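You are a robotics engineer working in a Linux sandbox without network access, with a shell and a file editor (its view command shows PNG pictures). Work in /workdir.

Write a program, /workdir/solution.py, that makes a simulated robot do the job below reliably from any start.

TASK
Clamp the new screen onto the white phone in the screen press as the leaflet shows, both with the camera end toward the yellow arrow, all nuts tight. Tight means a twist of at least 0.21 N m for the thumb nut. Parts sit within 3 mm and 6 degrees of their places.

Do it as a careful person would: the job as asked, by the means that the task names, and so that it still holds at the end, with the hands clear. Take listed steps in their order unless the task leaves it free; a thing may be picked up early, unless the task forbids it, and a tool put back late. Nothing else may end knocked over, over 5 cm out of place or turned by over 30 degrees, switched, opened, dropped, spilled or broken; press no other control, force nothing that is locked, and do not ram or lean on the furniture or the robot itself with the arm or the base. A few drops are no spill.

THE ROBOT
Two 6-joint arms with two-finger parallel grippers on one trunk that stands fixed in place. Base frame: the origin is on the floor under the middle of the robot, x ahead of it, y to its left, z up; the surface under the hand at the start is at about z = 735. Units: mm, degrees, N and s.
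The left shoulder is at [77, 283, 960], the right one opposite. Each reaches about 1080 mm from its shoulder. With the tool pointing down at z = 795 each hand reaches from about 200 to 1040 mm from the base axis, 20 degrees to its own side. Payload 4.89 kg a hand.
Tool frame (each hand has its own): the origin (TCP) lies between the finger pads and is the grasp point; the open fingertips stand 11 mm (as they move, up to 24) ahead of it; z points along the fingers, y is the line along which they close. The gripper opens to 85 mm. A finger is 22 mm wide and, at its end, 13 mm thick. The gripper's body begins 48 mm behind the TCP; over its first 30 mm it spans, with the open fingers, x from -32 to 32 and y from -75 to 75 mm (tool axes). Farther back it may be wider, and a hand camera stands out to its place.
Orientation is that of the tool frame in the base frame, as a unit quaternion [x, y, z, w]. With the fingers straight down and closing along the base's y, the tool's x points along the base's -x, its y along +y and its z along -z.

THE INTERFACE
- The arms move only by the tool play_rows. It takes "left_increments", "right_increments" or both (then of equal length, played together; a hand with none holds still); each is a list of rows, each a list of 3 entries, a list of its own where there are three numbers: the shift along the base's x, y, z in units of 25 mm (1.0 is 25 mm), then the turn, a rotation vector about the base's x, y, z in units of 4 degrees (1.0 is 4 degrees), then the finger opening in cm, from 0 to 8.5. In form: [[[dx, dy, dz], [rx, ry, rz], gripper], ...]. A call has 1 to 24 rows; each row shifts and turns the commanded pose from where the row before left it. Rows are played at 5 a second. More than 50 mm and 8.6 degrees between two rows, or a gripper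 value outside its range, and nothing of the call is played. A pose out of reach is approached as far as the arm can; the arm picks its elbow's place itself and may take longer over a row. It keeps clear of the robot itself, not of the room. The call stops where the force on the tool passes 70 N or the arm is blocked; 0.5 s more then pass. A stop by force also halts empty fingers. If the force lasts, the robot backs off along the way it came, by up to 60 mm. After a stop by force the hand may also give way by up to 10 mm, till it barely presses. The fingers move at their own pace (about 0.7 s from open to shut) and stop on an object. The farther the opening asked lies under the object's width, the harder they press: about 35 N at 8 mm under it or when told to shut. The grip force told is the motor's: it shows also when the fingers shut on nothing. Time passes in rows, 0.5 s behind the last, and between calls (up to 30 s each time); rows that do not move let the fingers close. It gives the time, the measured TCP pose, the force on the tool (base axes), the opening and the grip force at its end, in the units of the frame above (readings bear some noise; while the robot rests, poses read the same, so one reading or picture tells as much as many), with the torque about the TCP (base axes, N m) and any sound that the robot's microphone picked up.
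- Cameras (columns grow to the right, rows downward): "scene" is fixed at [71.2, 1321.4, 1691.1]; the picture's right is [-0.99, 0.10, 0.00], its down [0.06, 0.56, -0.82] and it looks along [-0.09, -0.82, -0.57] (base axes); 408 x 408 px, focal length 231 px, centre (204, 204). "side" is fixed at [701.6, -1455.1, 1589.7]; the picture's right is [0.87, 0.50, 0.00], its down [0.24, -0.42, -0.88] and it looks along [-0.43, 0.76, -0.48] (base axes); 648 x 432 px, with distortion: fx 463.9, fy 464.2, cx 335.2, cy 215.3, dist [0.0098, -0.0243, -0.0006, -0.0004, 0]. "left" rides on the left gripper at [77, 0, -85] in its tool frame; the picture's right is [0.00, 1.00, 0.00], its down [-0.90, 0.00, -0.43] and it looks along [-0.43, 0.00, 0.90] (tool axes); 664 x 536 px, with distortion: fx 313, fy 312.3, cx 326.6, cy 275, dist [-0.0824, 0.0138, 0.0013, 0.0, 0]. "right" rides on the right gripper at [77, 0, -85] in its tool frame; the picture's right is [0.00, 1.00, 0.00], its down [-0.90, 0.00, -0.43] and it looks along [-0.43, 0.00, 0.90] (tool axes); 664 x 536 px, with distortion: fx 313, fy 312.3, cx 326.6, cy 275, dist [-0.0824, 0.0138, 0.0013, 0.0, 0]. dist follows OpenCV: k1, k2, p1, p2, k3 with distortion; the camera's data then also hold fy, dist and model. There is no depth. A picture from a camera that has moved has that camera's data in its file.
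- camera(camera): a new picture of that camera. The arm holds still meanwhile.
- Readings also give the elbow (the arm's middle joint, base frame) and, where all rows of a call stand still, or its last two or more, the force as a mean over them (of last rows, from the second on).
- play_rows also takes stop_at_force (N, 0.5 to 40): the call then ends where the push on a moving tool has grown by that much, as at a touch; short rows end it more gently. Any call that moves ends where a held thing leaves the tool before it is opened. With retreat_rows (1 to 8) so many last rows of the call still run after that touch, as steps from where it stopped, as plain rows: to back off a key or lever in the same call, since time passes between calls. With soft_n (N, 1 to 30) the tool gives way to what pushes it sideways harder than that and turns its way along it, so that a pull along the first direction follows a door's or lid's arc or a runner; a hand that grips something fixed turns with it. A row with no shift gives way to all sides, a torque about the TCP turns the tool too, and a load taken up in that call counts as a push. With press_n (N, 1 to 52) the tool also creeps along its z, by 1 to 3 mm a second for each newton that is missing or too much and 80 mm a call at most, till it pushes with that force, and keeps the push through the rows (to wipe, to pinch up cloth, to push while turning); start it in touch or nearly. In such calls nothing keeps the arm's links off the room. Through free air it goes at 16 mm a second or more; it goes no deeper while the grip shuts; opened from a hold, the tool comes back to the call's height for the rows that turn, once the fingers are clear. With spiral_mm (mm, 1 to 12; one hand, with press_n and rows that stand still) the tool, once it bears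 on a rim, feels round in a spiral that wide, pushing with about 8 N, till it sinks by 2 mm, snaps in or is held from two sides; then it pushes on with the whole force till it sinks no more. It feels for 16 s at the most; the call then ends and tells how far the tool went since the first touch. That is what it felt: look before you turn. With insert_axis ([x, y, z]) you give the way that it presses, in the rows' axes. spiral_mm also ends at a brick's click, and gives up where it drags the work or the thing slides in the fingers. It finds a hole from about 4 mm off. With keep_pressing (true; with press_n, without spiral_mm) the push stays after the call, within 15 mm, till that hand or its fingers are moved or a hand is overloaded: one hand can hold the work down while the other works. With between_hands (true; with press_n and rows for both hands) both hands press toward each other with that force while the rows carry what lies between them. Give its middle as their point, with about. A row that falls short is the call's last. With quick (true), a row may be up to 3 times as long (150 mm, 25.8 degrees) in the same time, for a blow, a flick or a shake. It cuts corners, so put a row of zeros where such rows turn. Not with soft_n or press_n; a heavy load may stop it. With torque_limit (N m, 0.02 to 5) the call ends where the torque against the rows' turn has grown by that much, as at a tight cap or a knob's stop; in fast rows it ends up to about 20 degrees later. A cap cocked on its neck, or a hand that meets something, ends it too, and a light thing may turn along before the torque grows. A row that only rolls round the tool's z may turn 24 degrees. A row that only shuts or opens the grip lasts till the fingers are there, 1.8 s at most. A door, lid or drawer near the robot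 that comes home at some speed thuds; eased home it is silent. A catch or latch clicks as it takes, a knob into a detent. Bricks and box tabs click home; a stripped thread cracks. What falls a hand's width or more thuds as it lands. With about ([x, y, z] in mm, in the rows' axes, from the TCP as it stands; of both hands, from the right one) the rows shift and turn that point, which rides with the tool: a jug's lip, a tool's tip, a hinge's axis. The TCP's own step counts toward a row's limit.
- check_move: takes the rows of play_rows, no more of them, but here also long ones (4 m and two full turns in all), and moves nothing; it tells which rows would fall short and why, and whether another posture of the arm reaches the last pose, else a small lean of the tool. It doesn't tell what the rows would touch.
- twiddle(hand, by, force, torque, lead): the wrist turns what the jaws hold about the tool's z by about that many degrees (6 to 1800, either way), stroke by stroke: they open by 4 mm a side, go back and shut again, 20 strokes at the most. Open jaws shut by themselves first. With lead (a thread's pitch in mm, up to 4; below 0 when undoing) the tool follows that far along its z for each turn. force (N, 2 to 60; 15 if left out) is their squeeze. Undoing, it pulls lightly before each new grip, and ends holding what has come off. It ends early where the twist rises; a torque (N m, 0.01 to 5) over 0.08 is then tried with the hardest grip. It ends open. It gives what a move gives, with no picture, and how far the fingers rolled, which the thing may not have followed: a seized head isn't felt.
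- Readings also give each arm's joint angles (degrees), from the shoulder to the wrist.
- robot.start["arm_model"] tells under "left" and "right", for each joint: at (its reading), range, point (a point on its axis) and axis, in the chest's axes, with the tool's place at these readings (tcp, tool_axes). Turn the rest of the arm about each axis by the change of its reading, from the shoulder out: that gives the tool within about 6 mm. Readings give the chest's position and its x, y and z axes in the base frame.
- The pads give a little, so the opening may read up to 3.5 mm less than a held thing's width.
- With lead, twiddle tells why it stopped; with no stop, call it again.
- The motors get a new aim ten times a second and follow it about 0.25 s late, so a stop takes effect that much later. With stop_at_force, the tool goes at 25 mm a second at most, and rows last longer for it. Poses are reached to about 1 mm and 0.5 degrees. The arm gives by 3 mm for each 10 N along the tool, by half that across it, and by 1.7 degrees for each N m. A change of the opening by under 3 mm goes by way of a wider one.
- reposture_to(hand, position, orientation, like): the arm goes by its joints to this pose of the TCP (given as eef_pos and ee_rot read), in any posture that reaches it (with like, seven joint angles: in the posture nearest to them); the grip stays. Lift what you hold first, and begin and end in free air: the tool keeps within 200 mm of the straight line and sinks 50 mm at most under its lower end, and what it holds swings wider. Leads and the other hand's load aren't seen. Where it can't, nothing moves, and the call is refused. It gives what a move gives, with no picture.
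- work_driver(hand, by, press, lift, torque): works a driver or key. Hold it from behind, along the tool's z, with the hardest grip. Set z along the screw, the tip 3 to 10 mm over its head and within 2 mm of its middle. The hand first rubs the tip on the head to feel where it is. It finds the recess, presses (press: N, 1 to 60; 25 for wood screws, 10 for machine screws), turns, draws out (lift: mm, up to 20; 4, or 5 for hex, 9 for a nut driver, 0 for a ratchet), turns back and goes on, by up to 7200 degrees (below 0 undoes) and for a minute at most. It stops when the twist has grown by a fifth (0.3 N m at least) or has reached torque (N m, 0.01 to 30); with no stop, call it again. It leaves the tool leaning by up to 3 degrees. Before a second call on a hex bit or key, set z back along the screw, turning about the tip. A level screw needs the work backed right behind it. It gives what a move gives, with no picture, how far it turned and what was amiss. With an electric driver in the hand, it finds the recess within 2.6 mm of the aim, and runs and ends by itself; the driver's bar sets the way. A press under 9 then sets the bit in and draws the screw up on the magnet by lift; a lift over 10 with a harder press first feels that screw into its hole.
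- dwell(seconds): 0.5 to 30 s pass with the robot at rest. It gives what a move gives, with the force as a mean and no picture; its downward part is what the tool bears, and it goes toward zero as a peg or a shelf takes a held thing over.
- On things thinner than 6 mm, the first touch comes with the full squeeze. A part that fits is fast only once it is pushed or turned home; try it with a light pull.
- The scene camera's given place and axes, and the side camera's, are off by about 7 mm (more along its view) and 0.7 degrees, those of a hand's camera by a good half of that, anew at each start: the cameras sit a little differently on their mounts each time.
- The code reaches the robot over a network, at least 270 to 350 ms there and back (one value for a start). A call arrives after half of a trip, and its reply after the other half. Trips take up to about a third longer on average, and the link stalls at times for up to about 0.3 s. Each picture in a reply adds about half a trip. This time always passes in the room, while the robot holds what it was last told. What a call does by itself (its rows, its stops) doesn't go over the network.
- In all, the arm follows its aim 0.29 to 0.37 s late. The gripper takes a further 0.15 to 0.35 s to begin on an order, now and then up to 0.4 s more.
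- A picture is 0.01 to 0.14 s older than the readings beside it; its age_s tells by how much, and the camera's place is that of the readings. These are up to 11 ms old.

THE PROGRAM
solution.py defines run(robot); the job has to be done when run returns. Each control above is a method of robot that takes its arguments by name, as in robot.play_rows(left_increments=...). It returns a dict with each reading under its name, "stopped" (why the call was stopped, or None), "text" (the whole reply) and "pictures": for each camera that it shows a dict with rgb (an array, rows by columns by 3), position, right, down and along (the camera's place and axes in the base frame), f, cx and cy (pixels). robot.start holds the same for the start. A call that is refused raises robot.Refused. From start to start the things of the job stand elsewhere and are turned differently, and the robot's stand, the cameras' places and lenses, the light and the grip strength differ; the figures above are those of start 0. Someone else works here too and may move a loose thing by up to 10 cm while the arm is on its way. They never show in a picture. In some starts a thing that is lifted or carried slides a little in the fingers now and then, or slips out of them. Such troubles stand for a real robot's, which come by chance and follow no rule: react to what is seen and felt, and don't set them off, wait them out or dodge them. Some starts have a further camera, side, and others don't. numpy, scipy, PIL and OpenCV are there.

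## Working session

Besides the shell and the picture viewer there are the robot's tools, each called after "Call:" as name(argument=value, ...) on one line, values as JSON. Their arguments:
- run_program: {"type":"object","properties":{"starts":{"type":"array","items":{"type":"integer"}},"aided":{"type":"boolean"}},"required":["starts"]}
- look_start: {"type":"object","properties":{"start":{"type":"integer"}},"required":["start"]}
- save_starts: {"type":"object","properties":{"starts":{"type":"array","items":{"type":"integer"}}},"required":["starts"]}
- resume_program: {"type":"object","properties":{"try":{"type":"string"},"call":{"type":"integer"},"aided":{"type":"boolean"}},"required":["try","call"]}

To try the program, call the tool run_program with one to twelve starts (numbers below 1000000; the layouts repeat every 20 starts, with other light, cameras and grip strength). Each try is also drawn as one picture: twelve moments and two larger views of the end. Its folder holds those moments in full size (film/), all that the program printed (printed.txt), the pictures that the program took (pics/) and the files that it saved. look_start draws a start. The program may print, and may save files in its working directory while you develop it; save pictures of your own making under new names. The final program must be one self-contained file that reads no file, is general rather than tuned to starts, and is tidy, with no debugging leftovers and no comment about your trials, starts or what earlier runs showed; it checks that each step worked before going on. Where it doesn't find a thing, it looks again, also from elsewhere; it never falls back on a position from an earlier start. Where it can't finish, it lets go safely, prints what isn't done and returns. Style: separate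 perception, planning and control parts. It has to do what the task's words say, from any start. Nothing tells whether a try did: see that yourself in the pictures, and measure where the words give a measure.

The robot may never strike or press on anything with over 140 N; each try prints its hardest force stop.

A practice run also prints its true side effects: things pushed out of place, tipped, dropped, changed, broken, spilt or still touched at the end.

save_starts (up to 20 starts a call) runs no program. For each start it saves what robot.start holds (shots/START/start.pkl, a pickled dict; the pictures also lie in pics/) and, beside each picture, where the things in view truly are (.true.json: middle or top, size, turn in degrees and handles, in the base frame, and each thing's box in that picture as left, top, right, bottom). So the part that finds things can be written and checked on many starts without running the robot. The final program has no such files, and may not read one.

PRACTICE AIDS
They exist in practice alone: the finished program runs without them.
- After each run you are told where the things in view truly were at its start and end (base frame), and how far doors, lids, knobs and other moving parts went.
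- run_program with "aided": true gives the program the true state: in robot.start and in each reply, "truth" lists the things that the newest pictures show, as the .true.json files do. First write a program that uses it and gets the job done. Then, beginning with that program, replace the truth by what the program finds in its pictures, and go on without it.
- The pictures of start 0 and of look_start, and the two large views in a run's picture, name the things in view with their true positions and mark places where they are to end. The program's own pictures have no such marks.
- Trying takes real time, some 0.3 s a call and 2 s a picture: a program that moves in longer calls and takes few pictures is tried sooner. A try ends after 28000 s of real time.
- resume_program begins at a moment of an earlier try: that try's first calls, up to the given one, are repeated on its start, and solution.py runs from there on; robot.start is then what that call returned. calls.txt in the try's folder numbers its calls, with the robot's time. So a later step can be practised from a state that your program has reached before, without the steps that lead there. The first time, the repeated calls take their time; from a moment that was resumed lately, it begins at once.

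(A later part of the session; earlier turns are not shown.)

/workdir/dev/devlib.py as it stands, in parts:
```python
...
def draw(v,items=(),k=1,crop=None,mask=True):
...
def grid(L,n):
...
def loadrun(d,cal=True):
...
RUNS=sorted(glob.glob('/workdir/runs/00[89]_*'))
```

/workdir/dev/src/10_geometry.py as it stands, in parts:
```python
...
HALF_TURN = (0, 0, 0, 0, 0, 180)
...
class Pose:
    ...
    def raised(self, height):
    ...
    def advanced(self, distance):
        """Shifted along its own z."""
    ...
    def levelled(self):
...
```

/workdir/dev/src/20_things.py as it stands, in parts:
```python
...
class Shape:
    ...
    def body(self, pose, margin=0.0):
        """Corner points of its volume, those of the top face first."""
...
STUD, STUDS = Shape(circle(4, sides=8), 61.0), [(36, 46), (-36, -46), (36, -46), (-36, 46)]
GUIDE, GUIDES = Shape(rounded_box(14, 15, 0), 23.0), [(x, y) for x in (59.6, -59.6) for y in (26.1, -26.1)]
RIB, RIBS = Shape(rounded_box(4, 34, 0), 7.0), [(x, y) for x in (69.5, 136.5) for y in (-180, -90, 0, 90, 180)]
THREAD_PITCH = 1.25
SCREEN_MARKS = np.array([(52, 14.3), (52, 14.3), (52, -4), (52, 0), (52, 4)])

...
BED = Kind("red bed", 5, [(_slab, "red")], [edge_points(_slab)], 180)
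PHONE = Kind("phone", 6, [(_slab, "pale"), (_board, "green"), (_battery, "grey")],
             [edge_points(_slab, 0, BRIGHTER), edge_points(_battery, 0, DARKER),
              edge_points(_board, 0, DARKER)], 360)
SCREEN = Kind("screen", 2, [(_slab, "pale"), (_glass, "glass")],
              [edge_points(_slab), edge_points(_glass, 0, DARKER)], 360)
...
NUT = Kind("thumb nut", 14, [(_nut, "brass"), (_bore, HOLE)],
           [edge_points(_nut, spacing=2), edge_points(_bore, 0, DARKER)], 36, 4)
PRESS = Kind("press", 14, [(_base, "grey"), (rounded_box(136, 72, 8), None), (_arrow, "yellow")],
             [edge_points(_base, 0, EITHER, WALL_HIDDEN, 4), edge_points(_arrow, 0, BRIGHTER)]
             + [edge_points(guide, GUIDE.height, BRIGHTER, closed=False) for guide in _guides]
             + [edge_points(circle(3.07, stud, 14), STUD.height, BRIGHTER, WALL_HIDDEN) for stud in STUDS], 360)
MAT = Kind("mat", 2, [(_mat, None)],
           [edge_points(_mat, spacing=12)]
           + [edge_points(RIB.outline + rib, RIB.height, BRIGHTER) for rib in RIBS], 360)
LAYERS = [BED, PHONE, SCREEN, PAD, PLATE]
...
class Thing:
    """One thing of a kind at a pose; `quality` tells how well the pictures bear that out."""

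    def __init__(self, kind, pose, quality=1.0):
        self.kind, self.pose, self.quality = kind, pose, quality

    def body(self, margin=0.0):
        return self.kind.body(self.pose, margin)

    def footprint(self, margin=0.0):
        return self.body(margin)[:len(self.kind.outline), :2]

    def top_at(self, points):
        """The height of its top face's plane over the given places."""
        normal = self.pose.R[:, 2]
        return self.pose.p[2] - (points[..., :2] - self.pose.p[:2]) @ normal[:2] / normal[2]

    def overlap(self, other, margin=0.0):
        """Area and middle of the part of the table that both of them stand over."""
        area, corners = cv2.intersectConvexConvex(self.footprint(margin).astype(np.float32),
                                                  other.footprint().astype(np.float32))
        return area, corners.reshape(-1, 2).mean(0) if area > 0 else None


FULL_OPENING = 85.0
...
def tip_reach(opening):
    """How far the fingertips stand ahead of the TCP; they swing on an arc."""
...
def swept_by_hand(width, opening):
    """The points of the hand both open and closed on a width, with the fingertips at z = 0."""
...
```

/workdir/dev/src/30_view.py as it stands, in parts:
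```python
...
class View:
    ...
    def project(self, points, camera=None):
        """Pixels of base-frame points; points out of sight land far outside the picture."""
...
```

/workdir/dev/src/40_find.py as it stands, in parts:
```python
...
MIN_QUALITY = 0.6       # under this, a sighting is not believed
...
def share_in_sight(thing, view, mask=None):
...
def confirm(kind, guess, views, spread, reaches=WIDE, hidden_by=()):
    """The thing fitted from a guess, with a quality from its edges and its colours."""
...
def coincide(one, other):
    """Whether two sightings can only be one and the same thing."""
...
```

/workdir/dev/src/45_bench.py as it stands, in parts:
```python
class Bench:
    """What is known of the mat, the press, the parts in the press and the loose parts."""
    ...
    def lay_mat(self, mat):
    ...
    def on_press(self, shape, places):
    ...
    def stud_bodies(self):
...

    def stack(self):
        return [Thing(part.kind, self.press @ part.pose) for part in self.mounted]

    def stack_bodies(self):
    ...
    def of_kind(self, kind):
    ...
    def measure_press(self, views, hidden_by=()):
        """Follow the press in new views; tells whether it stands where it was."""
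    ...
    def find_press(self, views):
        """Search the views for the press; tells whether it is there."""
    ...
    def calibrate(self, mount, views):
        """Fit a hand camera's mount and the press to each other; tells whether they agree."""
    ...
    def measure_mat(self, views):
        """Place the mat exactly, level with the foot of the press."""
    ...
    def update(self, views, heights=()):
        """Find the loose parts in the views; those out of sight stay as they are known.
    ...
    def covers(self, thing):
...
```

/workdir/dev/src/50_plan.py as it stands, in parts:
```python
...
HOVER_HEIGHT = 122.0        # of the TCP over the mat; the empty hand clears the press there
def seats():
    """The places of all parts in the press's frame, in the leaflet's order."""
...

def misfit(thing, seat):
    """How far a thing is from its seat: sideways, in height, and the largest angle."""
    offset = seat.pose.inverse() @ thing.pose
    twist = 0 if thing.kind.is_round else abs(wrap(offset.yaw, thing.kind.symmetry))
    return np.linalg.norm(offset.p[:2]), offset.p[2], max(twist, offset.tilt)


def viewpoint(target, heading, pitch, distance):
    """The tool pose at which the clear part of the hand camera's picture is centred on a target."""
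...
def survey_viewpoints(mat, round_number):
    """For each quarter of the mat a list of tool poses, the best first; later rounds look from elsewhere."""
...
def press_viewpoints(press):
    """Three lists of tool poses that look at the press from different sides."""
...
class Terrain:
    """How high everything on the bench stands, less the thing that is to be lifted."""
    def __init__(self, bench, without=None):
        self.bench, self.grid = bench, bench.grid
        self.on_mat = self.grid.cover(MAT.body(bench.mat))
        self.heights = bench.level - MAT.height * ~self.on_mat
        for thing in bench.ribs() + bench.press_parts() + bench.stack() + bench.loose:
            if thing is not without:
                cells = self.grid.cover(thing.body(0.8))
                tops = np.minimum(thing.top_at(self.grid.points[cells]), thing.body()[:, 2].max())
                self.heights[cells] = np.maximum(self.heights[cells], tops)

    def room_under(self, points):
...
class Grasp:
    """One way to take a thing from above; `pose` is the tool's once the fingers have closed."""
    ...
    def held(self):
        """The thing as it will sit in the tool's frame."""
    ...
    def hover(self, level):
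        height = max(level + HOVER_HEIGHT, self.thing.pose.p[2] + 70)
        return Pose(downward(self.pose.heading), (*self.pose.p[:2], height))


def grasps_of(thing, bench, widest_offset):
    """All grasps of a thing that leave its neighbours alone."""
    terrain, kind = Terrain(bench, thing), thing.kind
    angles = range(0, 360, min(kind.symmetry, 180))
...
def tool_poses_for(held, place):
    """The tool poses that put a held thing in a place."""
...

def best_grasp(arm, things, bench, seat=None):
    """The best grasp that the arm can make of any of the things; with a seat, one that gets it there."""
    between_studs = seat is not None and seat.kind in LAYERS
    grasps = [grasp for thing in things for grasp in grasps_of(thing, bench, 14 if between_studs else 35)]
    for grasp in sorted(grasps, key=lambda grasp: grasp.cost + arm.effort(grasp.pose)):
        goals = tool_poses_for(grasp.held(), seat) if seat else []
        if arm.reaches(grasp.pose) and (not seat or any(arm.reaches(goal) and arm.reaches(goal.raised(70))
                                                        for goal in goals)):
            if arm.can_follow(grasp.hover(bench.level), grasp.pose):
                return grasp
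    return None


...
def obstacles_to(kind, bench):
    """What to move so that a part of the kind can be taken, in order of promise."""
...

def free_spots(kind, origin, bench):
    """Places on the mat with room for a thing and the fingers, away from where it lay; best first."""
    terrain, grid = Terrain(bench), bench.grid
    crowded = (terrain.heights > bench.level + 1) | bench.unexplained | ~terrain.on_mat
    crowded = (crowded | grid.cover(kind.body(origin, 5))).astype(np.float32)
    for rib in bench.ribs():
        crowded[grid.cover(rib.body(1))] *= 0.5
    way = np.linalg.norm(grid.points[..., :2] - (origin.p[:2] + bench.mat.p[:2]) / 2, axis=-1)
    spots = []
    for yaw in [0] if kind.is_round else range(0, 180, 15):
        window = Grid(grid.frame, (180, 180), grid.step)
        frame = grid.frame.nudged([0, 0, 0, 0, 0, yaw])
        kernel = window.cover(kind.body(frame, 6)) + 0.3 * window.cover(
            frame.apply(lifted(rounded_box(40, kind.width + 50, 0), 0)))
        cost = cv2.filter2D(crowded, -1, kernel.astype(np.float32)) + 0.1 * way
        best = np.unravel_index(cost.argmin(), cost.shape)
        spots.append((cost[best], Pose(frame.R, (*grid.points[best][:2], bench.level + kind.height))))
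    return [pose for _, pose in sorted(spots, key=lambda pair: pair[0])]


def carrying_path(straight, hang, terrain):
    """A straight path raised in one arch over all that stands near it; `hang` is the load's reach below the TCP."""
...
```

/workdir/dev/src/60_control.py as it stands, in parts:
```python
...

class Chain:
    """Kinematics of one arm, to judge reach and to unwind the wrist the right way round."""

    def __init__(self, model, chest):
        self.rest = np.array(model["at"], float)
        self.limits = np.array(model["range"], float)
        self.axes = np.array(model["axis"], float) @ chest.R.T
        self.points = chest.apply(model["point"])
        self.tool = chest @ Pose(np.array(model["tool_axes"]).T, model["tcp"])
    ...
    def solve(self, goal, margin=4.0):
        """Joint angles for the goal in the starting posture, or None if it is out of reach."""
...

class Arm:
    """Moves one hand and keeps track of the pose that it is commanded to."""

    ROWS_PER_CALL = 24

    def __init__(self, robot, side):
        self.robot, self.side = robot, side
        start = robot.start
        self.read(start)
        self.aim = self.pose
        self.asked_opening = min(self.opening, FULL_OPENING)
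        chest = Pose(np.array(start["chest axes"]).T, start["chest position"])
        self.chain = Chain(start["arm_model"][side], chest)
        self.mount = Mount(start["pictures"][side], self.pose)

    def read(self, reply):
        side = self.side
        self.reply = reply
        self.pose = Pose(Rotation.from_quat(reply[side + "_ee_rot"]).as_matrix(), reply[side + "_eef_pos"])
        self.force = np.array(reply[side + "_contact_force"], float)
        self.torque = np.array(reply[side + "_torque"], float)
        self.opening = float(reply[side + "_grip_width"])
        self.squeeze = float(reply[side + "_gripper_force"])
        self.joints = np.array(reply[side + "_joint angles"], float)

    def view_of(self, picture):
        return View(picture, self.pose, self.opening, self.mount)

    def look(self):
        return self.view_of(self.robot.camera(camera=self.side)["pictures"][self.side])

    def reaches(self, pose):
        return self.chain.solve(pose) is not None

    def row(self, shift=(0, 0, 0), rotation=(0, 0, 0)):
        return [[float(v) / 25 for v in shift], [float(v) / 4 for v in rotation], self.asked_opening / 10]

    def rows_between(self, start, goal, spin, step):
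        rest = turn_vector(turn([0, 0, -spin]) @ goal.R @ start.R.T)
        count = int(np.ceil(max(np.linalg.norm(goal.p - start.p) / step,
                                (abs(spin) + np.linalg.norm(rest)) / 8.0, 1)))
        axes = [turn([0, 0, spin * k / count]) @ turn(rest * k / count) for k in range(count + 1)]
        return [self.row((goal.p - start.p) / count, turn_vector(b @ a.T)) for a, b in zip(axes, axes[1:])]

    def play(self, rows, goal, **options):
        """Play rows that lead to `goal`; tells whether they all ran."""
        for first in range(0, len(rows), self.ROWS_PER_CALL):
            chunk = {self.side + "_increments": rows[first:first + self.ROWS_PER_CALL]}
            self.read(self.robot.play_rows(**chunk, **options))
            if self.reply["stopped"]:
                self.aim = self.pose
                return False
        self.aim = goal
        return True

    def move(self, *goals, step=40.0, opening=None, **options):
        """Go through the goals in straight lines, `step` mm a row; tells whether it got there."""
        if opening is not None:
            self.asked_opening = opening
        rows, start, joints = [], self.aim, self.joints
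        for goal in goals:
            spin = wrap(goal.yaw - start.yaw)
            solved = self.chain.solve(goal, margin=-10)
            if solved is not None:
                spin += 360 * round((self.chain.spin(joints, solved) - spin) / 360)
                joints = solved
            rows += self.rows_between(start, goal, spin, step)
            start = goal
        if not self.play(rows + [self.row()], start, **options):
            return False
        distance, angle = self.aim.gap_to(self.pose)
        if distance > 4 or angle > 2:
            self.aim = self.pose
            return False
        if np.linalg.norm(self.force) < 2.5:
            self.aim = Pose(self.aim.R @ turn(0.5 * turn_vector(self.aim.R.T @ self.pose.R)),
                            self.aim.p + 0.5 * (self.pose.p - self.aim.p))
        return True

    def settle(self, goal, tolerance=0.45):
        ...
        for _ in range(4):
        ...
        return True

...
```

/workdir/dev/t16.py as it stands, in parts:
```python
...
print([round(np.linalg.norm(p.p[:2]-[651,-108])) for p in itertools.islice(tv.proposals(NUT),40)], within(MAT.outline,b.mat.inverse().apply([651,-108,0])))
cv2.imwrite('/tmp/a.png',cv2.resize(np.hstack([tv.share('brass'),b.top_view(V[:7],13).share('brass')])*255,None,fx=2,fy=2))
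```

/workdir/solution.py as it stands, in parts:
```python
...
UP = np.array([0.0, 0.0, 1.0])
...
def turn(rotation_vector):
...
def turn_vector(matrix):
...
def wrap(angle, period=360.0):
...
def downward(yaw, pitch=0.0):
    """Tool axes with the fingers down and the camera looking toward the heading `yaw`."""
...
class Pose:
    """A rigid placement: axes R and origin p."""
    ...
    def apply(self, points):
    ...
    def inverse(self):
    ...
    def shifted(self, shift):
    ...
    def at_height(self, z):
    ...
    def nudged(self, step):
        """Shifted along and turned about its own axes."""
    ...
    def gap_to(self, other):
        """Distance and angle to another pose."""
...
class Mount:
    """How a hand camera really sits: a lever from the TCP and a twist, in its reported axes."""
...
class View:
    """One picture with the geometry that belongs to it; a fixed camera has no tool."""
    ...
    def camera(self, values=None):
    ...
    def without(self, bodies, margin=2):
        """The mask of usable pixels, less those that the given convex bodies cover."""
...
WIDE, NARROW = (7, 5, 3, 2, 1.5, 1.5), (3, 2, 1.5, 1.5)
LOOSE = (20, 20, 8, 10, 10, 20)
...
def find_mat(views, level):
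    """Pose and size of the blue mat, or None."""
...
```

```bash
cd /workdir/dev && python - <<'E'
s=open('src/60_control.py').read()
a=s.index('class Arm:')
s=s[:a].replace('''class Chain:''','''class Setback(Exception):
    """A step did not work as planned."""


class Chain:''')+'''class Arm:
    """Moves one hand and keeps track of its commanded pose and of what it holds."""

    ROWS_PER_CALL = 24

    def __init__(self, robot, side):
        self.robot, self.side = robot, side
        start = robot.start
        self.read(start)
        self.aim = self.pose
        self.asked_opening = min(self.opening, FULL_OPENING)
        self.held = None        # posed in the tool frame
        self.parked = False
        chest = Pose(np.array(start["chest axes"]).T, start["chest position"])
        self.chain = Chain(start["arm_model"][side], chest)
        self.mount = Mount(start["pictures"][side], self.pose)

    def read(self, reply):
        side = self.side
        self.reply = reply
        self.pose = Pose(Rotation.from_quat(reply[side + "_ee_rot"]).as_matrix(), reply[side + "_eef_pos"])
        self.force = np.array(reply[side + "_contact_force"], float)
        self.opening = float(reply[side + "_grip_width"])
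        self.joints = np.array(reply[side + "_joint angles"], float)

    def view_of(self, picture):
        return View(picture, self.pose, self.opening, self.mount)

    def look(self):
        reply = self.robot.camera(camera=self.side)
        return self.view_of(reply["pictures"][self.side])

    def load(self):
        """The held thing in the base frame."""
        return Thing(self.held.kind, self.pose @ self.held.pose)

    def grips(self, kind):
        return self.opening > self.asked_opening + 3 and -4 < self.opening - kind.width < 3

    def reaches(self, pose):
        return self.chain.solve(pose) is not None

    def is_near(self, pose):
        return np.linalg.norm((pose.p - self.aim.p)[:2]) < 25 and abs(wrap(pose.yaw - self.aim.yaw)) < 25

    def effort(self, pose):
        """A cost for a pose that is far away or winds the wrist up."""
        outward = pose.p - self.chain.points[0]
        wrist = wrap(pose.heading - np.degrees(np.arctan2(outward[1], outward[0])))
        return (wrist / 120) ** 2 + np.linalg.norm(pose.p - self.aim.p) / 500 - 1.5 * self.is_near(pose)

    def waypoints(self, goals, step=40.0, angle=8.0):
        """Poses along straight lines through the goals, with the wrist turning the way it can."""
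        poses, joints = [self.aim], self.joints
        for goal in goals:
            start = poses[-1]
            spin = wrap(goal.yaw - start.yaw)
            solved = self.chain.solve(goal, margin=-10)
            if solved is not None:
                spin += 360 * round((self.chain.spin(joints, solved) - spin) / 360)
                joints = solved
            lean = turn_vector(turn(-spin * UP) @ goal.R @ start.R.T)
            count = np.ceil(max(np.linalg.norm(goal.p - start.p) / step, (abs(spin) + np.linalg.norm(lean)) / angle, 1))
            poses += [Pose(turn(share * spin * UP) @ turn(share * lean) @ start.R, start.p + share * (goal.p - start.p))
                      for share in np.arange(1, count + 1) / count]
        return poses

    def rows(self, poses):
        return [[((b.p - a.p) / 25).tolist(), (turn_vector(b.R @ a.R.T) / 4).tolist(), self.asked_opening / 10]
                for a, b in zip(poses, poses[1:])]

    def can_follow(self, *goals):
        """Whether the robot itself finds the way through the goals in reach and clear of its body."""
        if self.parked:
            return True
        rows = self.rows(self.waypoints(goals, 150, 45))[:self.ROWS_PER_CALL]
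        return not any("fall short" in key for key in self.robot.check_move(**{self.side + "_increments": rows}))

    def play(self, poses, **options):
        """Pass through the poses, one a row; tells whether all rows ran."""
        rows = self.rows(poses)
        for first in range(0, len(rows), self.ROWS_PER_CALL):
            chunk = {self.side + "_increments": rows[first:first + self.ROWS_PER_CALL]}
            self.read(self.robot.play_rows(**chunk, **options))
            self.aim = self.pose if self.reply["stopped"] else poses[-1]
            if self.held and not self.grips(self.held.kind):
                kind, self.held, self.aim = self.held.kind, None, self.pose
                raise Setback(f"the {kind.name} slipped out of the fingers")
            if self.reply["stopped"]:
                return False
        return True

    def move(self, *goals, step=40.0):
        """Go through the goals in free air, `step` mm a row."""
        poses = self.waypoints(goals, step)
        for _ in range(3):
            if not self.play(poses + poses[-1:]):
                raise Setback(f"the {self.side} arm was stopped: {self.reply['stopped']}")
            distance, angle = self.aim.gap_to(self.pose)
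            if distance < 4 and angle < 2:
                if np.linalg.norm(self.force) < 2.5:
                    self.aim = Pose(self.aim.R @ turn(0.5 * turn_vector(self.aim.R.T @ self.pose.R)),
                                    (self.aim.p + self.pose.p) / 2)
                return
            poses = [self.aim] * 3
        self.aim = self.pose
        raise Setback(f"the {self.side} arm fell short of its goal")

    def way_to(self, goal):
        """The corners of a way that keeps to the higher of its two ends."""
        height = max(self.aim.p[2], goal.p[2])
        return self.aim.at_height(height), goal.at_height(height), goal

    def settle(self, goal, tolerance=0.45):
        """Come to rest at the goal as exactly as the motors allow."""
        for _ in range(4):
            self.move(goal, step=10)
            if np.linalg.norm((self.pose.p - goal.p)[:2]) < tolerance:
                break

    def feel(self, goal, force):
        """Go slowly toward the goal until something is touched; tells whether it was."""
        return not self.play(self.waypoints([goal], 2.0), stop_at_force=force)

    def feel_for_hole(self):
        self.play([self.aim] * 5, press_n=10, spiral_mm=3)
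        self.aim = self.pose

    def grip(self, opening):
        self.asked_opening = opening
        self.play([self.aim] * 4)

    def twiddle(self, by, **options):
        self.read(self.robot.twiddle(hand=self.side, by=by, **options))
        self.aim, self.held = self.pose, None
        self.asked_opening = min(self.opening, FULL_OPENING)
'''
open('src/60_control.py','w').write(s)

s=open('src/50_plan.py').read()
s=s.replace('''            if thing is not without:
''','''            if not (without and thing.kind is without.kind and coincide(thing, without)):
''')
s=s.replace('''        return Pose(downward(self.pose.heading), (*self.pose.p[:2], height))
''','''        return Pose(downward(self.pose.heading), (*self.pose.p[:2], height))

    def standoff(self):
        """The pose with the fingertips a little above the thing."""
        return self.pose.advanced(-self.depth - 6)
''')
s=s.replace("if arm.can_follow(grasp.hover(bench.level), grasp.pose):","if arm.can_follow(*arm.way_to(grasp.hover(bench.level)), grasp.pose):")
s=s.replace('''def misfit(thing, seat):
    """How far a thing is from its seat: sideways, in height, and the largest angle."""
    offset = seat.pose.inverse() @ thing.pose
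    twist = 0 if thing.kind.is_round else abs(wrap(offset.yaw, thing.kind.symmetry))
    return np.linalg.norm(offset.p[:2]), offset.p[2], max(twist, offset.tilt)


''','')
s=s.replace('''def free_spots(''','''def next_pick(seat, arms, bench, moved):
    """Arm and grasp for the seat's part, else for something in its way that has not been moved yet;
    the last value tells which of the two it is."""
    free = [part for part in bench.of_kind(seat.kind) if not bench.covers(part)]
    choices = [(free, seat)] + [([thing], None) for thing in obstacles_to(seat.kind, bench) if moved.count(thing.kind) < thing.kind.count + bool(bench.of_kind(seat.kind))]
    for (things, goal), arm in itertools.product(choices, arms):
        grasp = best_grasp(arm, things, bench, goal)
        if grasp:
            return arm, grasp, goal is not None
    return None, None, False


def free_spots(''')
open('src/50_plan.py','w').write(s)

s=open('src/45_bench.py').read()
s=s.replace('''    def stack(self):
        return [Thing(part.kind, self.press @ part.pose) for part in self.mounted]
''','''    def placed(self, seat):
        """A thing given in the press's frame, in the base frame."""
        return Thing(seat.kind, self.press @ seat.pose)

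    def stack(self):
        return [self.placed(seat) for seat in self.mounted]
''')
s+='''
    def seen_in(self, seat, views):
        """The part that the views show in a seat, or None; a nut may stand higher on its thread."""
        kind, place = seat.kind, self.placed(seat).pose
        hidden_by = self.stud_bodies() + [guide.body() for guide in self.on_press(GUIDE, GUIDES) if kind in LAYERS]
        spread = (0.3, 0.3, 5, 1, 1, 20) if kind.is_round else (3, 3, 4, 3, 3, 3)
        guesses = [place.nudged([0, 0, z, 0, 0, yaw]) for z in (0, 6) for yaw in (0, 18)] if kind is NUT else [place]
        seen = max((confirm(kind, guess, views, spread, WIDE[1:], hidden_by) for guess in guesses),
                   key=lambda thing: thing.quality)
        offset = place.inverse() @ seen.pose
        twist = 0 if kind.is_round else abs(wrap(offset.yaw, kind.symmetry))
        fits = np.linalg.norm(offset.p[:2]) < 2.5 and -2.5 < offset.p[2] < (THREAD_ENTRY + 2.5 if kind is NUT else 2.5)
        return seen if seen.quality > 0.7 and fits and twist < 4 and offset.tilt < (8 if kind.is_round else 3) else None

    def mount(self, seat):
        self.mounted.append(seat)
        self.loose = [thing for thing in self.loose if not coincide(thing, self.placed(seat))]
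'''
open('src/45_bench.py','w').write(s)
s=open('src/20_things.py').read()
s=s.replace("THREAD_PITCH = 1.25\n","THREAD_PITCH, THREAD_ENTRY = 1.25, 6.5       # a nut meets the thread that far above its seat\n")
open('src/20_things.py','w').write(s)
E
cat > src/70_job.py <<'E'


# =============================================================================
# Control: looking, handling and the job itself
# =============================================================================

TABLE_HEIGHT = 735.0        # a first guess; the press's measured height replaces it
HIGH = 1060.0               # a height of the TCP that clears all on the table
FALL_HEIGHTS = (28.0, 42.0, 56.0, 70.0)


class Scout:
    """Takes a hand's camera around and keeps the bench up to date."""

    def __init__(self, robot, arms):
        self.rounds = 0
        self.bench = Bench(self.locate_mat(robot, arms))

    @staticmethod
    def locate_mat(robot, arms):
        pictures = robot.start["pictures"]
        views = [View(pictures["scene"])] + [arm.view_of(pictures[arm.side]) for arm in arms]
        for arm, heading in itertools.product(arms, (0, 60, -60, 0)):
            mat = find_mat(views, TABLE_HEIGHT + MAT.height)
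            if mat:
                return mat
            arm.move(Pose(downward(heading), arm.aim.p))
            views.append(arm.look())
        raise Setback("the mat with the press is not to be seen")

    @staticmethod
    def look_from(arm, choices):
        """A view from the first reachable pose of each list."""
        views = []
        for poses in choices:
            pose = next((pose for pose in poses if arm.reaches(pose) and arm.can_follow(*arm.way_to(pose))), None)
            if pose:
                arm.move(*arm.way_to(pose))
                views.append(arm.look())
                views[-1].free = views[-1].without([arm.load().body(2)] if arm.held else [])
        return views

    def survey(self, arm, heights=()):
        """Look the whole mat over, and the press from three sides."""
        bench = self.bench
        for _ in range(4):
            views = self.look_from(arm, survey_viewpoints(bench.mat, self.rounds))
            self.rounds += 1
            if not bench.find_press(views):
                bench.lay_mat(find_mat(views, bench.level) or bench.mat)
                continue
            views += self.look_from(arm, press_viewpoints(bench.press))
            if bench.measure_press(views) if arm.mount.calibrated else bench.calibrate(arm.mount, views):
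                bench.measure_mat(views)
                bench.loose = [thing for thing in bench.loose if thing.quality > 0.8]
                bench.update(views, heights)
                return
        raise Setback("the press is not to be seen")

    def glance(self, arm):
        """Bring what the camera sees from here up to date."""
        view, bench = arm.look(), self.bench
        if share_in_sight(Thing(PRESS, bench.press), view) > 0.7 and not bench.measure_press([view]):
            raise Setback("the press is not where it was")
        bench.update([view])

    def check_seat(self, arm, seat):
        """Look down on a seat; gives the part in it."""
        view = arm.look()
        part = self.bench.placed(seat).body(0.5)
        seen = self.bench.measure_press([view], [part]) and self.bench.seen_in(seat, [view])
        if not seen:
            raise Setback(f"the {seat.kind.name} is not seen in its place")
        return seen


class Handler:
    """What one arm does with the parts."""

    def __init__(self, arm, bench):
        self.arm, self.bench = arm, bench

    def hover(self, grasp):
        self.arm.asked_opening = grasp.opening
        self.arm.move(*self.arm.way_to(grasp.hover(self.bench.level)))

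    def rise(self):
        """Straight up, slowly at first, until the hand clears the press."""
        arm, height = self.arm, self.bench.level + HOVER_HEIGHT
        arm.move(arm.aim.raised(12), step=6)
        arm.move(arm.aim.at_height(max(height, arm.aim.p[2] + 30) if arm.aim.p[2] < height + 20 else arm.aim.p[2]))

    def reach_down(self, grasp):
        """Put the open fingers on both sides of the thing; for a shallow hold, feel for what it lies on."""
        arm, shallow = self.arm, grasp.depth < 3.6
        if arm.asked_opening != grasp.opening:
            arm.grip(grasp.opening)
        arm.move(grasp.standoff().at_height(arm.aim.p[2]), grasp.standoff().raised(5), step=30)
        arm.settle(grasp.standoff(), 0.7)
        if arm.feel(grasp.pose.advanced(grasp.swing + 1.5 if shallow else 0), 4):
            depth = (grasp.level_with_top.inverse() @ arm.pose).p[2] + tip_reach(grasp.opening)
            if depth < min(0.4 * grasp.depth, grasp.depth - 2):
                raise Setback(f"the fingers did not get down beside the {grasp.thing.kind.name}")
            arm.move(arm.pose.advanced((1.0 if shallow else -0.2) - grasp.swing))
        elif shallow:
            arm.move(grasp.pose)

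    def pick(self, grasp):
        arm, kind = self.arm, grasp.thing.kind
        self.reach_down(grasp)
        arm.grip(kind.width - 9)
        if not arm.grips(kind):
            raise Setback(f"the fingers did not close on the {kind.name}")
        arm.held = grasp.held()
        arm.held.pose.p = (arm.pose.inverse() @ grasp.face).p * [1, 0, 1]
        self.bench.loose.remove(grasp.thing)
        arm.move(arm.aim.raised(10), step=5)

    def carry(self, goals, rise):
        """Take the held thing to `rise` above the best of the tool poses; gives that pose."""
        arm, terrain = self.arm, Terrain(self.bench)
        for goal in sorted(goals, key=arm.effort):
            above = goal.raised(rise)
            if arm.reaches(goal) and arm.reaches(above):
                hang = max(pose.p[2] - (arm.held.kind.body(pose @ arm.held.pose)[:, 2]).min() for pose in (arm.aim, goal))
                path = carrying_path(arm.waypoints([above], 35), max(hang, tip_reach(arm.opening)), terrain)
                if arm.can_follow(*path[::4], goal):
                    arm.move(*path)
                    return goal
        return None

    def release(self):
        arm = self.arm
        width, arm.held = arm.held.kind.width, None
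        arm.grip(width + 9)
        self.rise()

    def set_aside(self, origin):
        """Lay the held thing down on a free spot of the mat."""
        arm, kind = self.arm, self.arm.held.kind
        for spot in free_spots(kind, origin, self.bench):
            goals = [goal for pose in (spot, spot.nudged(HALF_TURN))
                     for goal in tool_poses_for(arm.held, Thing(kind, pose))]
            goal = self.carry(goals, 18)
            if goal:
                arm.feel(goal.raised(-3), 4)
                self.bench.loose.append(Thing(kind, arm.load().pose, MIN_QUALITY))
                return self.release()
        raise Setback(f"there is no room to lay the {kind.name} down")

    def aim_at(self, seat):
        """Measure the held part and the press in one picture; gives the tool pose that seats the part."""
        arm, bench, kind = self.arm, self.bench, seat.kind
        view = arm.look()
        spread = (4, 1, 1, 1, 2, 3) if kind.is_round else (5, 1.5, 4, 4, 5, 2)
        seen = fit_pose(kind, arm.load().pose, [view], spread, WIDE[1:], bench.stud_bodies() if False else ())
        if seen.quality < 0.7:
            seen = fit_pose(kind, arm.load().pose, [view], LOOSE, (16, 11) + WIDE)
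        if seen.quality < 0.55:
            raise Setback(f"the {kind.name} is not seen in the fingers")
        arm.held = Thing(kind, arm.pose.inverse() @ seen.pose)
        if not bench.measure_press([view], [seen.body(1)]):
            raise Setback("the press is not where it was")
        goal = min(tool_poses_for(arm.held, bench.placed(seat)), key=lambda pose: pose.gap_to(arm.pose)[1])
        if goal.tilt < 2:
            goal = Pose(downward(goal.heading), goal.p)
            goal = goal.shifted(bench.placed(seat).pose.p - goal.apply(arm.held.pose.p))
        if not hand_clears(goal, kind, bench):
            raise Setback(f"the {kind.name} sits too far askew in the fingers")
        return goal

    def push_home(self, goal):
        """Lower the held part as far as it goes; gives the height that is left."""
        arm = self.arm
        for _ in range(4):
            before = arm.pose.p[2]
            arm.feel(arm.aim.at_height(goal.p[2] - 2.5), 10)
            left = arm.pose.p[2] - goal.p[2]
            if left < 1.5 or before - arm.pose.p[2] < 1 or (arm.held.kind is NUT and left < THREAD_ENTRY + 2):
                break
        return left

    def insert(self, seat):
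        """Bring the held part into its seat, a nut onto its thread; the fingers keep hold of it."""
        arm, kind = self.arm, seat.kind
        bottom = seat.pose.p[2] - kind.height
        entry = (GUIDE.height if kind in LAYERS else STUD.height) - bottom + 2
        enough = THREAD_ENTRY + 2.5 if kind is NUT else 2.2
        if not self.carry(tool_poses_for(arm.held, self.bench.placed(seat)), STUD.height - bottom + 7):
            raise Setback(f"the {self.arm.side} arm cannot bring the {kind.name} to its place")
        goal = self.aim_at(seat)
        for attempt in range(3):
            if kind in LAYERS or attempt or goal.tilt > 2 or np.linalg.norm((goal.p - arm.pose.p)[:2]) > 4:
                arm.move(goal.at_height(max(arm.aim.p[2], goal.p[2] + entry + 2)), goal.raised(entry + 2), step=15)
                goal = self.aim_at(seat)
            arm.settle(goal.raised(entry))
            left = self.push_home(goal)
            if attempt and left > max(enough, entry - 6):
                arm.feel_for_hole()
                left = self.push_home(goal)
            if left < enough:
                return goal
            arm.move(arm.aim.at_height(goal.p[2] + entry + 2), step=6)
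        raise Setback(f"the {kind.name} does not go into its place")

    def screw(self, torque):
        """Turn the nut between the fingers until it resists with the torque; gives the angle turned."""
        arm, turned = self.arm, 0.0
        for _ in range(5):
            arm.twiddle(1080, lead=THREAD_PITCH, torque=torque)
            turned += float(arm.reply["fingers rolled"])
            if float(arm.reply["fingers rolled"]) < 900:
                return turned
        raise Setback("the thumb nut does not draw tight")


class Job:
    """The leaflet's steps in their order, each checked and, if need be, tried again."""

    ATTEMPTS = 7
    SNUG, TIGHT = 0.08, 0.3

    def __init__(self, robot):
        self.robot = robot
        self.arms = [Arm(robot, "right"), Arm(robot, "left")]      # the working one first
        self.to_do = seats()
        self.scout = self.bench = None

    @property
    def arm(self):
        return self.arms[0]

    @property
    def hand(self):
        return Handler(self.arm, self.bench)

    def run(self):
        self.scout = Scout(self.robot, self.arms)
        self.bench = self.scout.bench
        if self.bench.mat.p[1] > 0:
            self.arms.reverse()
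        self.park(self.arms[1])
        self.scout.survey(self.arm)
        while self.to_do:
            self.persist(self.fit_part, self.to_do[0])
            self.to_do.pop(0)
        self.tighten_nuts()

    def gateway(self):
        """A high pose over the mat, by which an arm comes and goes."""
        return Pose(downward(0), (min(self.bench.mat.p[0], 550), self.bench.mat.p[1], HIGH))

    def park(self, arm):
        if arm.aim.p[2] < HIGH - 80:
            arm.move(self.gateway().at_height(max(arm.aim.p[2], self.bench.level + HOVER_HEIGHT + 30)), self.gateway())
        arm.move(Pose(downward(0), (450, 560 * np.sign(arm.chain.points[0, 1]), HIGH + 20)))
        arm.parked = True

    def change_arms(self):
        self.park(self.arm)
        self.arms.reverse()
        self.arm.parked = False
        self.arm.move(self.gateway(), self.gateway().at_height(self.bench.level + HOVER_HEIGHT + 30))
        if not self.arm.mount.calibrated:
            self.scout.survey(self.arm)

    def persist(self, step, seat):
        """Do a step; after a setback, take stock and begin it anew."""
        for attempt in range(self.ATTEMPTS):
            try:
                if attempt:
                    self.take_stock(seat)
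                return step(seat)
            except Setback as setback:
                print(f"{seat.kind.name}: {setback}")
        raise Setback(f"the {seat.kind.name} failed {self.ATTEMPTS} times")

    def take_stock(self, seat):
        """Get clear, look everything over and empty the hand."""
        arm, bench = self.arm, self.bench
        if not arm.held and arm.opening < seat.kind.width + 6:
            arm.grip(min(arm.opening + 8, FULL_OPENING))
        self.hand.rise()
        self.scout.survey(arm, () if arm.held else FALL_HEIGHTS)
        if arm.held:
            self.hand.set_aside(bench.press)
            self.scout.glance(arm)
        elif seat not in bench.mounted and bench.seen_in(seat, bench.views):
            bench.mount(seat)

    def fetch(self, seat):
        """Take the part for a seat in hand, first moving whatever is in its way."""
        bench, moved, surveyed, looked = self.bench, [], False, False
        for _ in range(20):
            if not bench.of_kind(seat.kind) and not surveyed:
                self.scout.survey(self.arm)
                surveyed = True
            arm, grasp, is_part = next_pick(bench.placed(seat), self.arms, bench, moved)
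            if grasp is None:
                break
            if arm is not self.arm:
                self.change_arms()
            elif not (looked and arm.is_near(grasp.pose)):
                self.hand.hover(grasp)
                self.scout.glance(arm)
                looked = True
            else:
                self.hand.pick(grasp)
                if is_part:
                    return
                self.hand.set_aside(grasp.thing.pose)
                self.scout.glance(arm)
                moved.append(grasp.thing.kind)
                surveyed = False
        raise Setback("it is not to be found within reach")

    def fit_part(self, seat):
        if seat not in self.bench.mounted:
            self.fetch(seat)
            self.hand.insert(seat)
            if seat.kind is NUT:
                self.hand.screw(self.SNUG)
                self.hand.rise()
            else:
                self.hand.release()
            self.scout.check_seat(self.arm, seat)
            self.bench.mount(seat)

    def tighten(self, seat):
        """Turn a mounted nut tight; gives the angle that took."""
        bench, arm = self.bench, self.arm
        nut = bench.placed(seat)
        for looked in False, True:
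            grasp = best_grasp(arm, [nut], bench)
            if grasp is None:
                raise Setback("the fingers have no room beside it")
            if not looked:
                self.hand.hover(grasp)
                nut = self.scout.check_seat(arm, seat)
                nut = Thing(NUT, nut.pose.levelled())
        self.hand.reach_down(grasp)
        turned = self.hand.screw(self.TIGHT)
        self.hand.rise()
        return turned

    def tighten_nuts(self):
        nuts = [seat for seat in self.bench.mounted if seat.kind is NUT]
        for _ in range(2):
            turned = [self.persist(self.tighten, seat) for seat in nuts]

    def finish(self):
        if self.bench:
            self.park(self.arm)


def run(robot):
    job = Job(robot)
    try:
        job.run()
    except Setback as setback:
        print("Stopped:", setback, [seat.kind.name for seat in job.to_do])
    job.finish()
E
python - <<'E'
s=open('/workdir/dev/src/50_plan.py').read()
s=s.replace('''def best_grasp(''','''def hand_clears(pose, kind, bench):
    """Whether the hand, holding a part and then letting go, stays clear of the studs and guides."""
    hand = swept_by_hand(kind.width, kind.width + 9)
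    return Terrain(bench).room_under(pose.advanced(tip_reach(kind.width)).apply(hand[hand[:, 2] < -12])) > 0


def best_grasp(''')
open('/workdir/dev/src/50_plan.py','w').write(s)
s=open('/workdir/dev/src/70_job.py').read()
s=s.replace(", bench.stud_bodies() if False else ())",")")
open('/workdir/dev/src/70_job.py','w').write(s)
E
cat > dbg.py <<'E'

import pickle,time,traceback,re
np.set_printoptions(precision=2,suppress=True,linewidth=170)
_log=open('log.txt','w');_n=[0];_calls=[0];_J=[None]
def ps(p): return f"({p.p[0]:.1f},{p.p[1]:.1f},{p.p[2]:.1f}) y{p.yaw:.1f} t{p.tilt:.1f}"
def log(*a): print(*a,file=_log,flush=True)
def _extra(a): return [l for l in a.reply['text'].split('\n') if not l.startswith(('left','right','chest','clock','stopped'))] or ''
def st(a,tag): log(f"  [{tag}] #{_calls[0]} t={a.reply['clock']} {ps(a.pose)} F{a.force} w={a.opening} g={a.reply[a.side+'_gripper_force']}", (a.reply['stopped'] or '')[:60 if 'changed by' in (a.reply['stopped'] or '') else 300], _extra(a))
class _R:
    def __init__(s,r): s._r=r;s.start=r.start;s.Refused=r.Refused
    def __getattr__(s,k):
        f=getattr(s._r,k)
        def g(**kw):
            _calls[0]+=1;o=f(**kw)
            if k=='camera':
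                _n[0]+=1;a=[a for a in _J[0].arms if a.side==kw['camera']][0];b=_J[0].bench
                pickle.dump({**a.reply,**o,'mount':a.mount.values,'press':(b.press.R,b.press.p) if b and b.press else None,'held':(a.held.kind.name,a.held.pose.R,a.held.pose.p) if a.held else None},open(f'v{_n[0]:03d}.pkl','wb'))
            if k=='check_move' and any('fall short' in x for x in o): log('    check_move:',o['text'][:200].replace('\n',' '))
            return o
        return g
def _wrap(cls,name,after=None,before=None):
    f=getattr(cls,name)
    def g(s,*a,**k):
        if before: before(s,*a,**k)
        r=f(s,*a,**k)
        if after: after(s,r,*a,**k)
        return r
    setattr(cls,name,g)
def _things(b): return '; '.join(f'{t.kind.name[:6]} {ps(t.pose)} q{t.quality:.2f}' for t in b.loose)
_wrap(Job,'__init__',lambda s,r,*a:_J.__setitem__(0,s))
_wrap(Job,'persist',before=lambda s,step,seat:log(f'== {step.__name__} {seat.kind.name} #{_calls[0]} t={s.arm.reply["clock"]}'))
_wrap(Job,'change_arms',before=lambda s:log('CHANGE ARMS'))
_wrap(Job,'take_stock',before=lambda s,seat:st(s.arm,'TAKE STOCK'))
_wrap(Scout,'survey',lambda s,r,arm,*a:log(f'  survey {arm.side} pic{_n[0]} press {ps(s.bench.press)} mount {arm.mount.values-arm.mount.nominal} unexpl {int(s.bench.unexplained.sum()*2.25)}\n     ',_things(s.bench)))
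_wrap(Scout,'check_seat',lambda s,r,arm,seat:log(f'  seat pic{_n[0]} q{r.quality:.2f} {ps(s.bench.placed(seat).pose.inverse()@r.pose)}'))
_wrap(Handler,'hover',lambda s,r,g:log(f'  hover pic{_n[0]+1} {g.thing.kind.name} {ps(g.thing.pose)} h{g.pose.heading:.0f}'))
_wrap(Handler,'reach_down',lambda s,r,g:st(s.arm,f'down dz={(g.pose.inverse()@s.arm.pose).p}'),lambda s,g:log(f'  grasp {g.thing.kind.name} {ps(g.thing.pose)} q{g.thing.quality:.2f} h{g.pose.heading:.0f} off{g.offset} open{g.opening:.0f} depth{g.depth:.1f} cost{g.cost:.1f}'))
_wrap(Handler,'pick',lambda s,r,g:st(s.arm,'picked'))
_wrap(Handler,'set_aside',lambda s,r,o:log('  set aside',ps(s.bench.loose[-1].pose)))
_h=[None]
_wrap(Handler,'aim_at',lambda s,r,seat:log(f'  aim pic{_n[0]} held {s.arm.held.pose.p} d{(_h[0].inverse()@s.arm.held.pose).p}{turn_vector((_h[0].inverse()@s.arm.held.pose).R)} q{_q[-2:]} dpress {s.bench.press.p-_h[1].p}'),lambda s,seat:_h.__setitem__(slice(None),[s.arm.held.pose,s.bench.press]))
_wrap(Handler,'push_home',lambda s,r,g:st(s.arm,f'pushed {s.arm.pose.p-g.p}'))
_wrap(Arm,'feel',lambda s,r,g,f:r and st(s,f'  touch{f} left {s.pose.p[2]-g.p[2]:.1f}'))
_wrap(Arm,'feel_for_hole',lambda s,r:st(s,'spiral'))
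_wrap(Arm,'twiddle',lambda s,r,by,**k:st(s,f'twiddle {by} {k} T{s.reply[s.side+"_torque"]}'))
_q=[];_fp=fit_pose
def fit_pose(*a,**k):
    r=_fp(*a,**k);_q.append(round(float(r.quality),2));del _q[:-4];return r
_si=Setback.__init__
def _sinit(s,m): _si(s,m);log(f'!! SETBACK #{_calls[0]} pic{_n[0]} q{_q}',m)
Setback.__init__=_sinit
_run=run
def run(robot):
    try:_run(_R(robot))
    except Exception: log(traceback.format_exc());raise
    log('END',_calls[0],_n[0],_J[0].arm.reply['clock'])
E
cat > build.sh <<'E'
cd /workdir/dev; cat src/*.py "$@" > /workdir/solution.py; python -m pyflakes /workdir/solution.py 2>/dev/null; python -c "import ast;ast.parse(open('/workdir/solution.py').read())"
E
bash build.sh dbg.py
cat > t17.py <<'E'
from devlib import *
class FakeRobot:
    def __init__(s,n): s.start=pickle.load(open(f'/workdir/shots/{n%20}/start.pkl','rb'))
    def check_move(s,**k): return {}
for d in RUNS[int(sys.argv[1]):int(sys.argv[2])]:
    V,T,press=loadrun(d,cal=False)
    b=Bench(find_mat(V[:4],737));b.find_press(V[:4]);b.calibrate(V[0].mount,V[:7]);b.measure_mat(V[:7]);b.update(V[:7])
    r=FakeRobot(int(d[-2:]));arms=[Arm(r,'right'),Arm(r,'left')]
    if b.mat.p[1]>0:arms.reverse()
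    for a in arms:a.aim=a.aim.at_height(860)
    out=[];t0=time.time()
    for seat in seats():
        moved=[]
        for _ in range(5):
            a,g,is_part=next_pick(b.placed(seat),arms,b,moved)
            if g is None: out.append(f'NO {seat.kind.name}');break
            b.loose.remove(g.thing)
            if a is not arms[0]:arms.reverse();out.append('SWITCH')
            if g.cost>2.5 or not is_part:out.append(f'{g.thing.kind.name[:6]}{"" if is_part else "*"}(h{g.pose.heading:.0f} o{g.offset} g{(g.opening-g.thing.kind.width)/2:.0f} d{g.depth:.1f} c{g.cost:.0f})')
            if is_part:
                goal=tool_poses_for(g.held(),b.placed(seat))[0]
                if not hand_clears(goal,seat.kind,b):out.append(f'UNCLEAR {seat.kind.name} {g.offset}')
                break
            sp=free_spots(g.thing.kind,g.thing.pose,b)[0];b.loose.append(Thing(g.thing.kind,sp));moved.append(g.thing.kind)
            if not b.of_kind(seat.kind):break
        b.mounted.append(seat)
    print(d[-2:],arms[0].side,f'{time.time()-t0:.0f}s',*out)
E
(python t17.py 0 9 > /tmp/o1 2>&1 & python t17.py 9 17 > /tmp/o2 2>&1; wait; cat /tmp/o1 /tmp/o2)
```

```text
40 left 8s red be*(h-0 o-35 g2 d2.8 c14) yellow*(h-14 o0 g6 d3.3 c3) thumb (h-66 o0 g6 d6.7 c5)
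41 right 4s red be(h-13 o0 g6 d4.5 c7) yellow*(h7 o21 g6 d4.3 c4) pressu(h0 o7 g6 d5.8 c5) cross (h1 o0 g6 d7.5 c5) thumb (h-74 o0 g6 d11.4 c8)
42 right 6s phone*(h88 o-21 g4 d5.5 c16) yellow*(h68 o0 g6 d4.5 c0) pressu(h2 o0 g6 d6.5 c8) NO cross bar
43 right 5s pressu(h94 o0 g6 d9.3 c8) cross (h135 o-28 g6 d7.5 c3)
44 right 9s buffer*(h60 o0 g6 d11.5 c0) NO screen yellow(h57 o14 g2 d2.8 c16) pressu(h10 o14 g4 d9.5 c3) NO cross bar NO cross bar
45 right 5s yellow*(h3 o28 g6 d4.5 c3) pressu(h106 o0 g6 d9.5 c16) cross (h50 o-35 g6 d7.5 c4)
46 left 5s screen(h30 o0 g6 d3.5 c5) pressu(h81 o0 g6 d9.5 c6) NO cross bar NO cross bar buffer(h45 o0 g6 d4.7 c6) SWITCH
47 left 5s yellow*(h-127 o14 g6 d4.5 c2)
48 left 5s yellow*(h-103 o7 g6 d4.5 c1)
49 left 6s yellow*(h-45 o0 g6 d3.9 c1) cross (h-4 o0 g6 d7.5 c5) thumb (h-7 o0 g6 d13.1 c4)
50 right 5s red be(h87 o14 g6 d4.5 c4) phone(h2 o0 g6 d4.0 c3) yellow*(h14 o0 g6 d4.5 c5) pressu(h-63 o14 g4 d9.5 c5) NO cross bar buffer(h0 o0 g6 d10.7 c3)
52 left 5s red be(h112 o14 g6 d4.5 c3) phone*(h-20 o21 g6 d5.5 c2) yellow*(h28 o0 g6 d3.9 c1) NO cross bar
54 right 4s pressu(h-86 o0 g6 d9.5 c7) NO cross bar NO cross bar
56 right 4s screen(h-5 o0 g6 d3.5 c3) NO cross bar
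57 left 6s yellow*(h59 o0 g6 d4.5 c0) cross (h29 o7 g6 d7.5 c6) SWITCH thumb (h-78 o0 g6 d12.1 c5)
58 left 7s red be(h-1 o0 g6 d4.5 c7) phone*(h12 o28 g6 d5.5 c3) NO screen yellow(h-105 o14 g4 d4.5 c18) cross (h-2 o0 g6 d7.5 c3) buffer(h-15 o0 g6 d11.5 c5) thumb (h-102 o0 g6 d13.5 c3)
59 right 5s NO red bed phone(h89 o-7 g6 d3.8 c9) yellow*(h91 o0 g6 d4.5 c0) cross (h21 o0 g6 d7.5 c5)
```

```bash
cd /workdir/dev && cat > t18.py <<'E'
from devlib import *
ims=[]
for n,K in (('40',BED),('42',PHONE),('44',SCREEN),('58',SCREEN),('59',BED)):
    d=[r for r in RUNS if r[-2:]==n][0]
    V,T,press=loadrun(d,cal=False)
    b=Bench(find_mat(V[:4],737));b.find_press(V[:4]);b.calibrate(V[0].mount,V[:7]);b.measure_mat(V[:7]);b.update(V[:7])
    th=b.of_kind(K)[0];b.loose=[t for t in b.loose if t.kind not in LAYERS[:LAYERS.index(K)]]
    ter=Terrain(b,th)
    print(n,K.name,ps(th.pose),'level',round(b.level,1),[(o,round(Grasp(th,0,o,6,ter).depth,1),round(Grasp(th,0,o,2.5,ter).depth,1)) for o in range(-35,36,7)])
    v=max(V[:4],key=lambda v:-np.linalg.norm(v.project(th.pose.p)-[330,200]))
    u=v.project(th.pose.p).astype(int);im=cv2.copyMakeBorder(draw(v,[(K,th.pose)],mask=False),150,150,150,150,0)
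    ims.append(cv2.resize(im[u[1]+30:u[1]+270,u[0]+30:u[0]+270],(400,400),interpolation=cv2.INTER_CUBIC))
cv2.imwrite('/tmp/a.png',grid(ims,3))
E
python t18.py | sed 's/np.float64//g'
```

```text
40 red bed (598.5,200.7,748.3) yaw 179.7 tilt 13.1 level 736.7 [(-35, (2.0), (2.8)), (-28, (2.0), (2.7)), (-21, (1.9), (2.7)), (-14, (1.9), (2.7)), (-7, (1.9), (2.7)), (0, (1.9), (2.7)), (7, (1.9), (2.7)), (14, (1.9), (2.6)), (21, (1.8), (2.6)), (28, (1.8), (2.6)), (35, (1.8), (2.6))]
42 phone (582.8,166.6,743.1) yaw 87.5 tilt 0.8 level 736.9 [(-35, 5.5, 5.5), (-28, 5.5, 5.5), (-21, (-1.1), 5.5), (-14, (-1.1), (1.9)), (-7, (-1.1), (1.9)), (0, (-1.1), (1.9)), (7, (-1.1), (1.9)), (14, (-1.1), (1.9)), (21, (-1.1), (1.9)), (28, (-1.1), (1.9)), (35, (-1.1), (1.9))]
44 screen (349.1,125.1,746.9) yaw -177.6 tilt 0.6 level 737.0 [(-35, (0.2), (0.2)), (-28, (0.2), (0.2)), (-21, (0.2), (0.2)), (-14, (0.2), (0.2)), (-7, (-0.0), (-0.0)), (0, (-0.0), (-0.0)), (7, (-0.1), (-0.1)), (14, (-0.1), (-0.1)), (21, (-0.1), (-0.1)), (28, (-0.1), (-0.1)), (35, (-0.1), (-0.1))]
58 screen (522.8,98.5,742.2) yaw 2.0 tilt 8.0 level 736.5 [(-35, (-0.5), (-0.0)), (-28, (-0.5), (0.0)), (-21, (-0.5), (0.0)), (-14, (-0.4), (0.0)), (-7, (-0.4), (0.1)), (0, (-7.3), (-6.9)), (7, (-7.3), (-6.9)), (14, (-7.3), (-6.9)), (21, (-7.3), (-6.9)), (28, (-7.3), (-6.8)), (35, (-0.3), (0.2))]
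59 red bed (780.5,150.3,746.6) yaw 168.0 tilt 11.3 level 736.8 [(-35, (1.5), (2.1)), (-28, (1.4), (2.1)), (-21, (1.4), (2.1)), (-14, (1.4), (2.1)), (-7, (-3.8), (2.1)), (0, (-3.8), (2.1)), (7, (-3.8), (2.0)), (14, (1.3), (2.0)), (21, (1.3), (2.0)), (28, (1.3), (2.0)), (35, (1.3), (2.0))]
```

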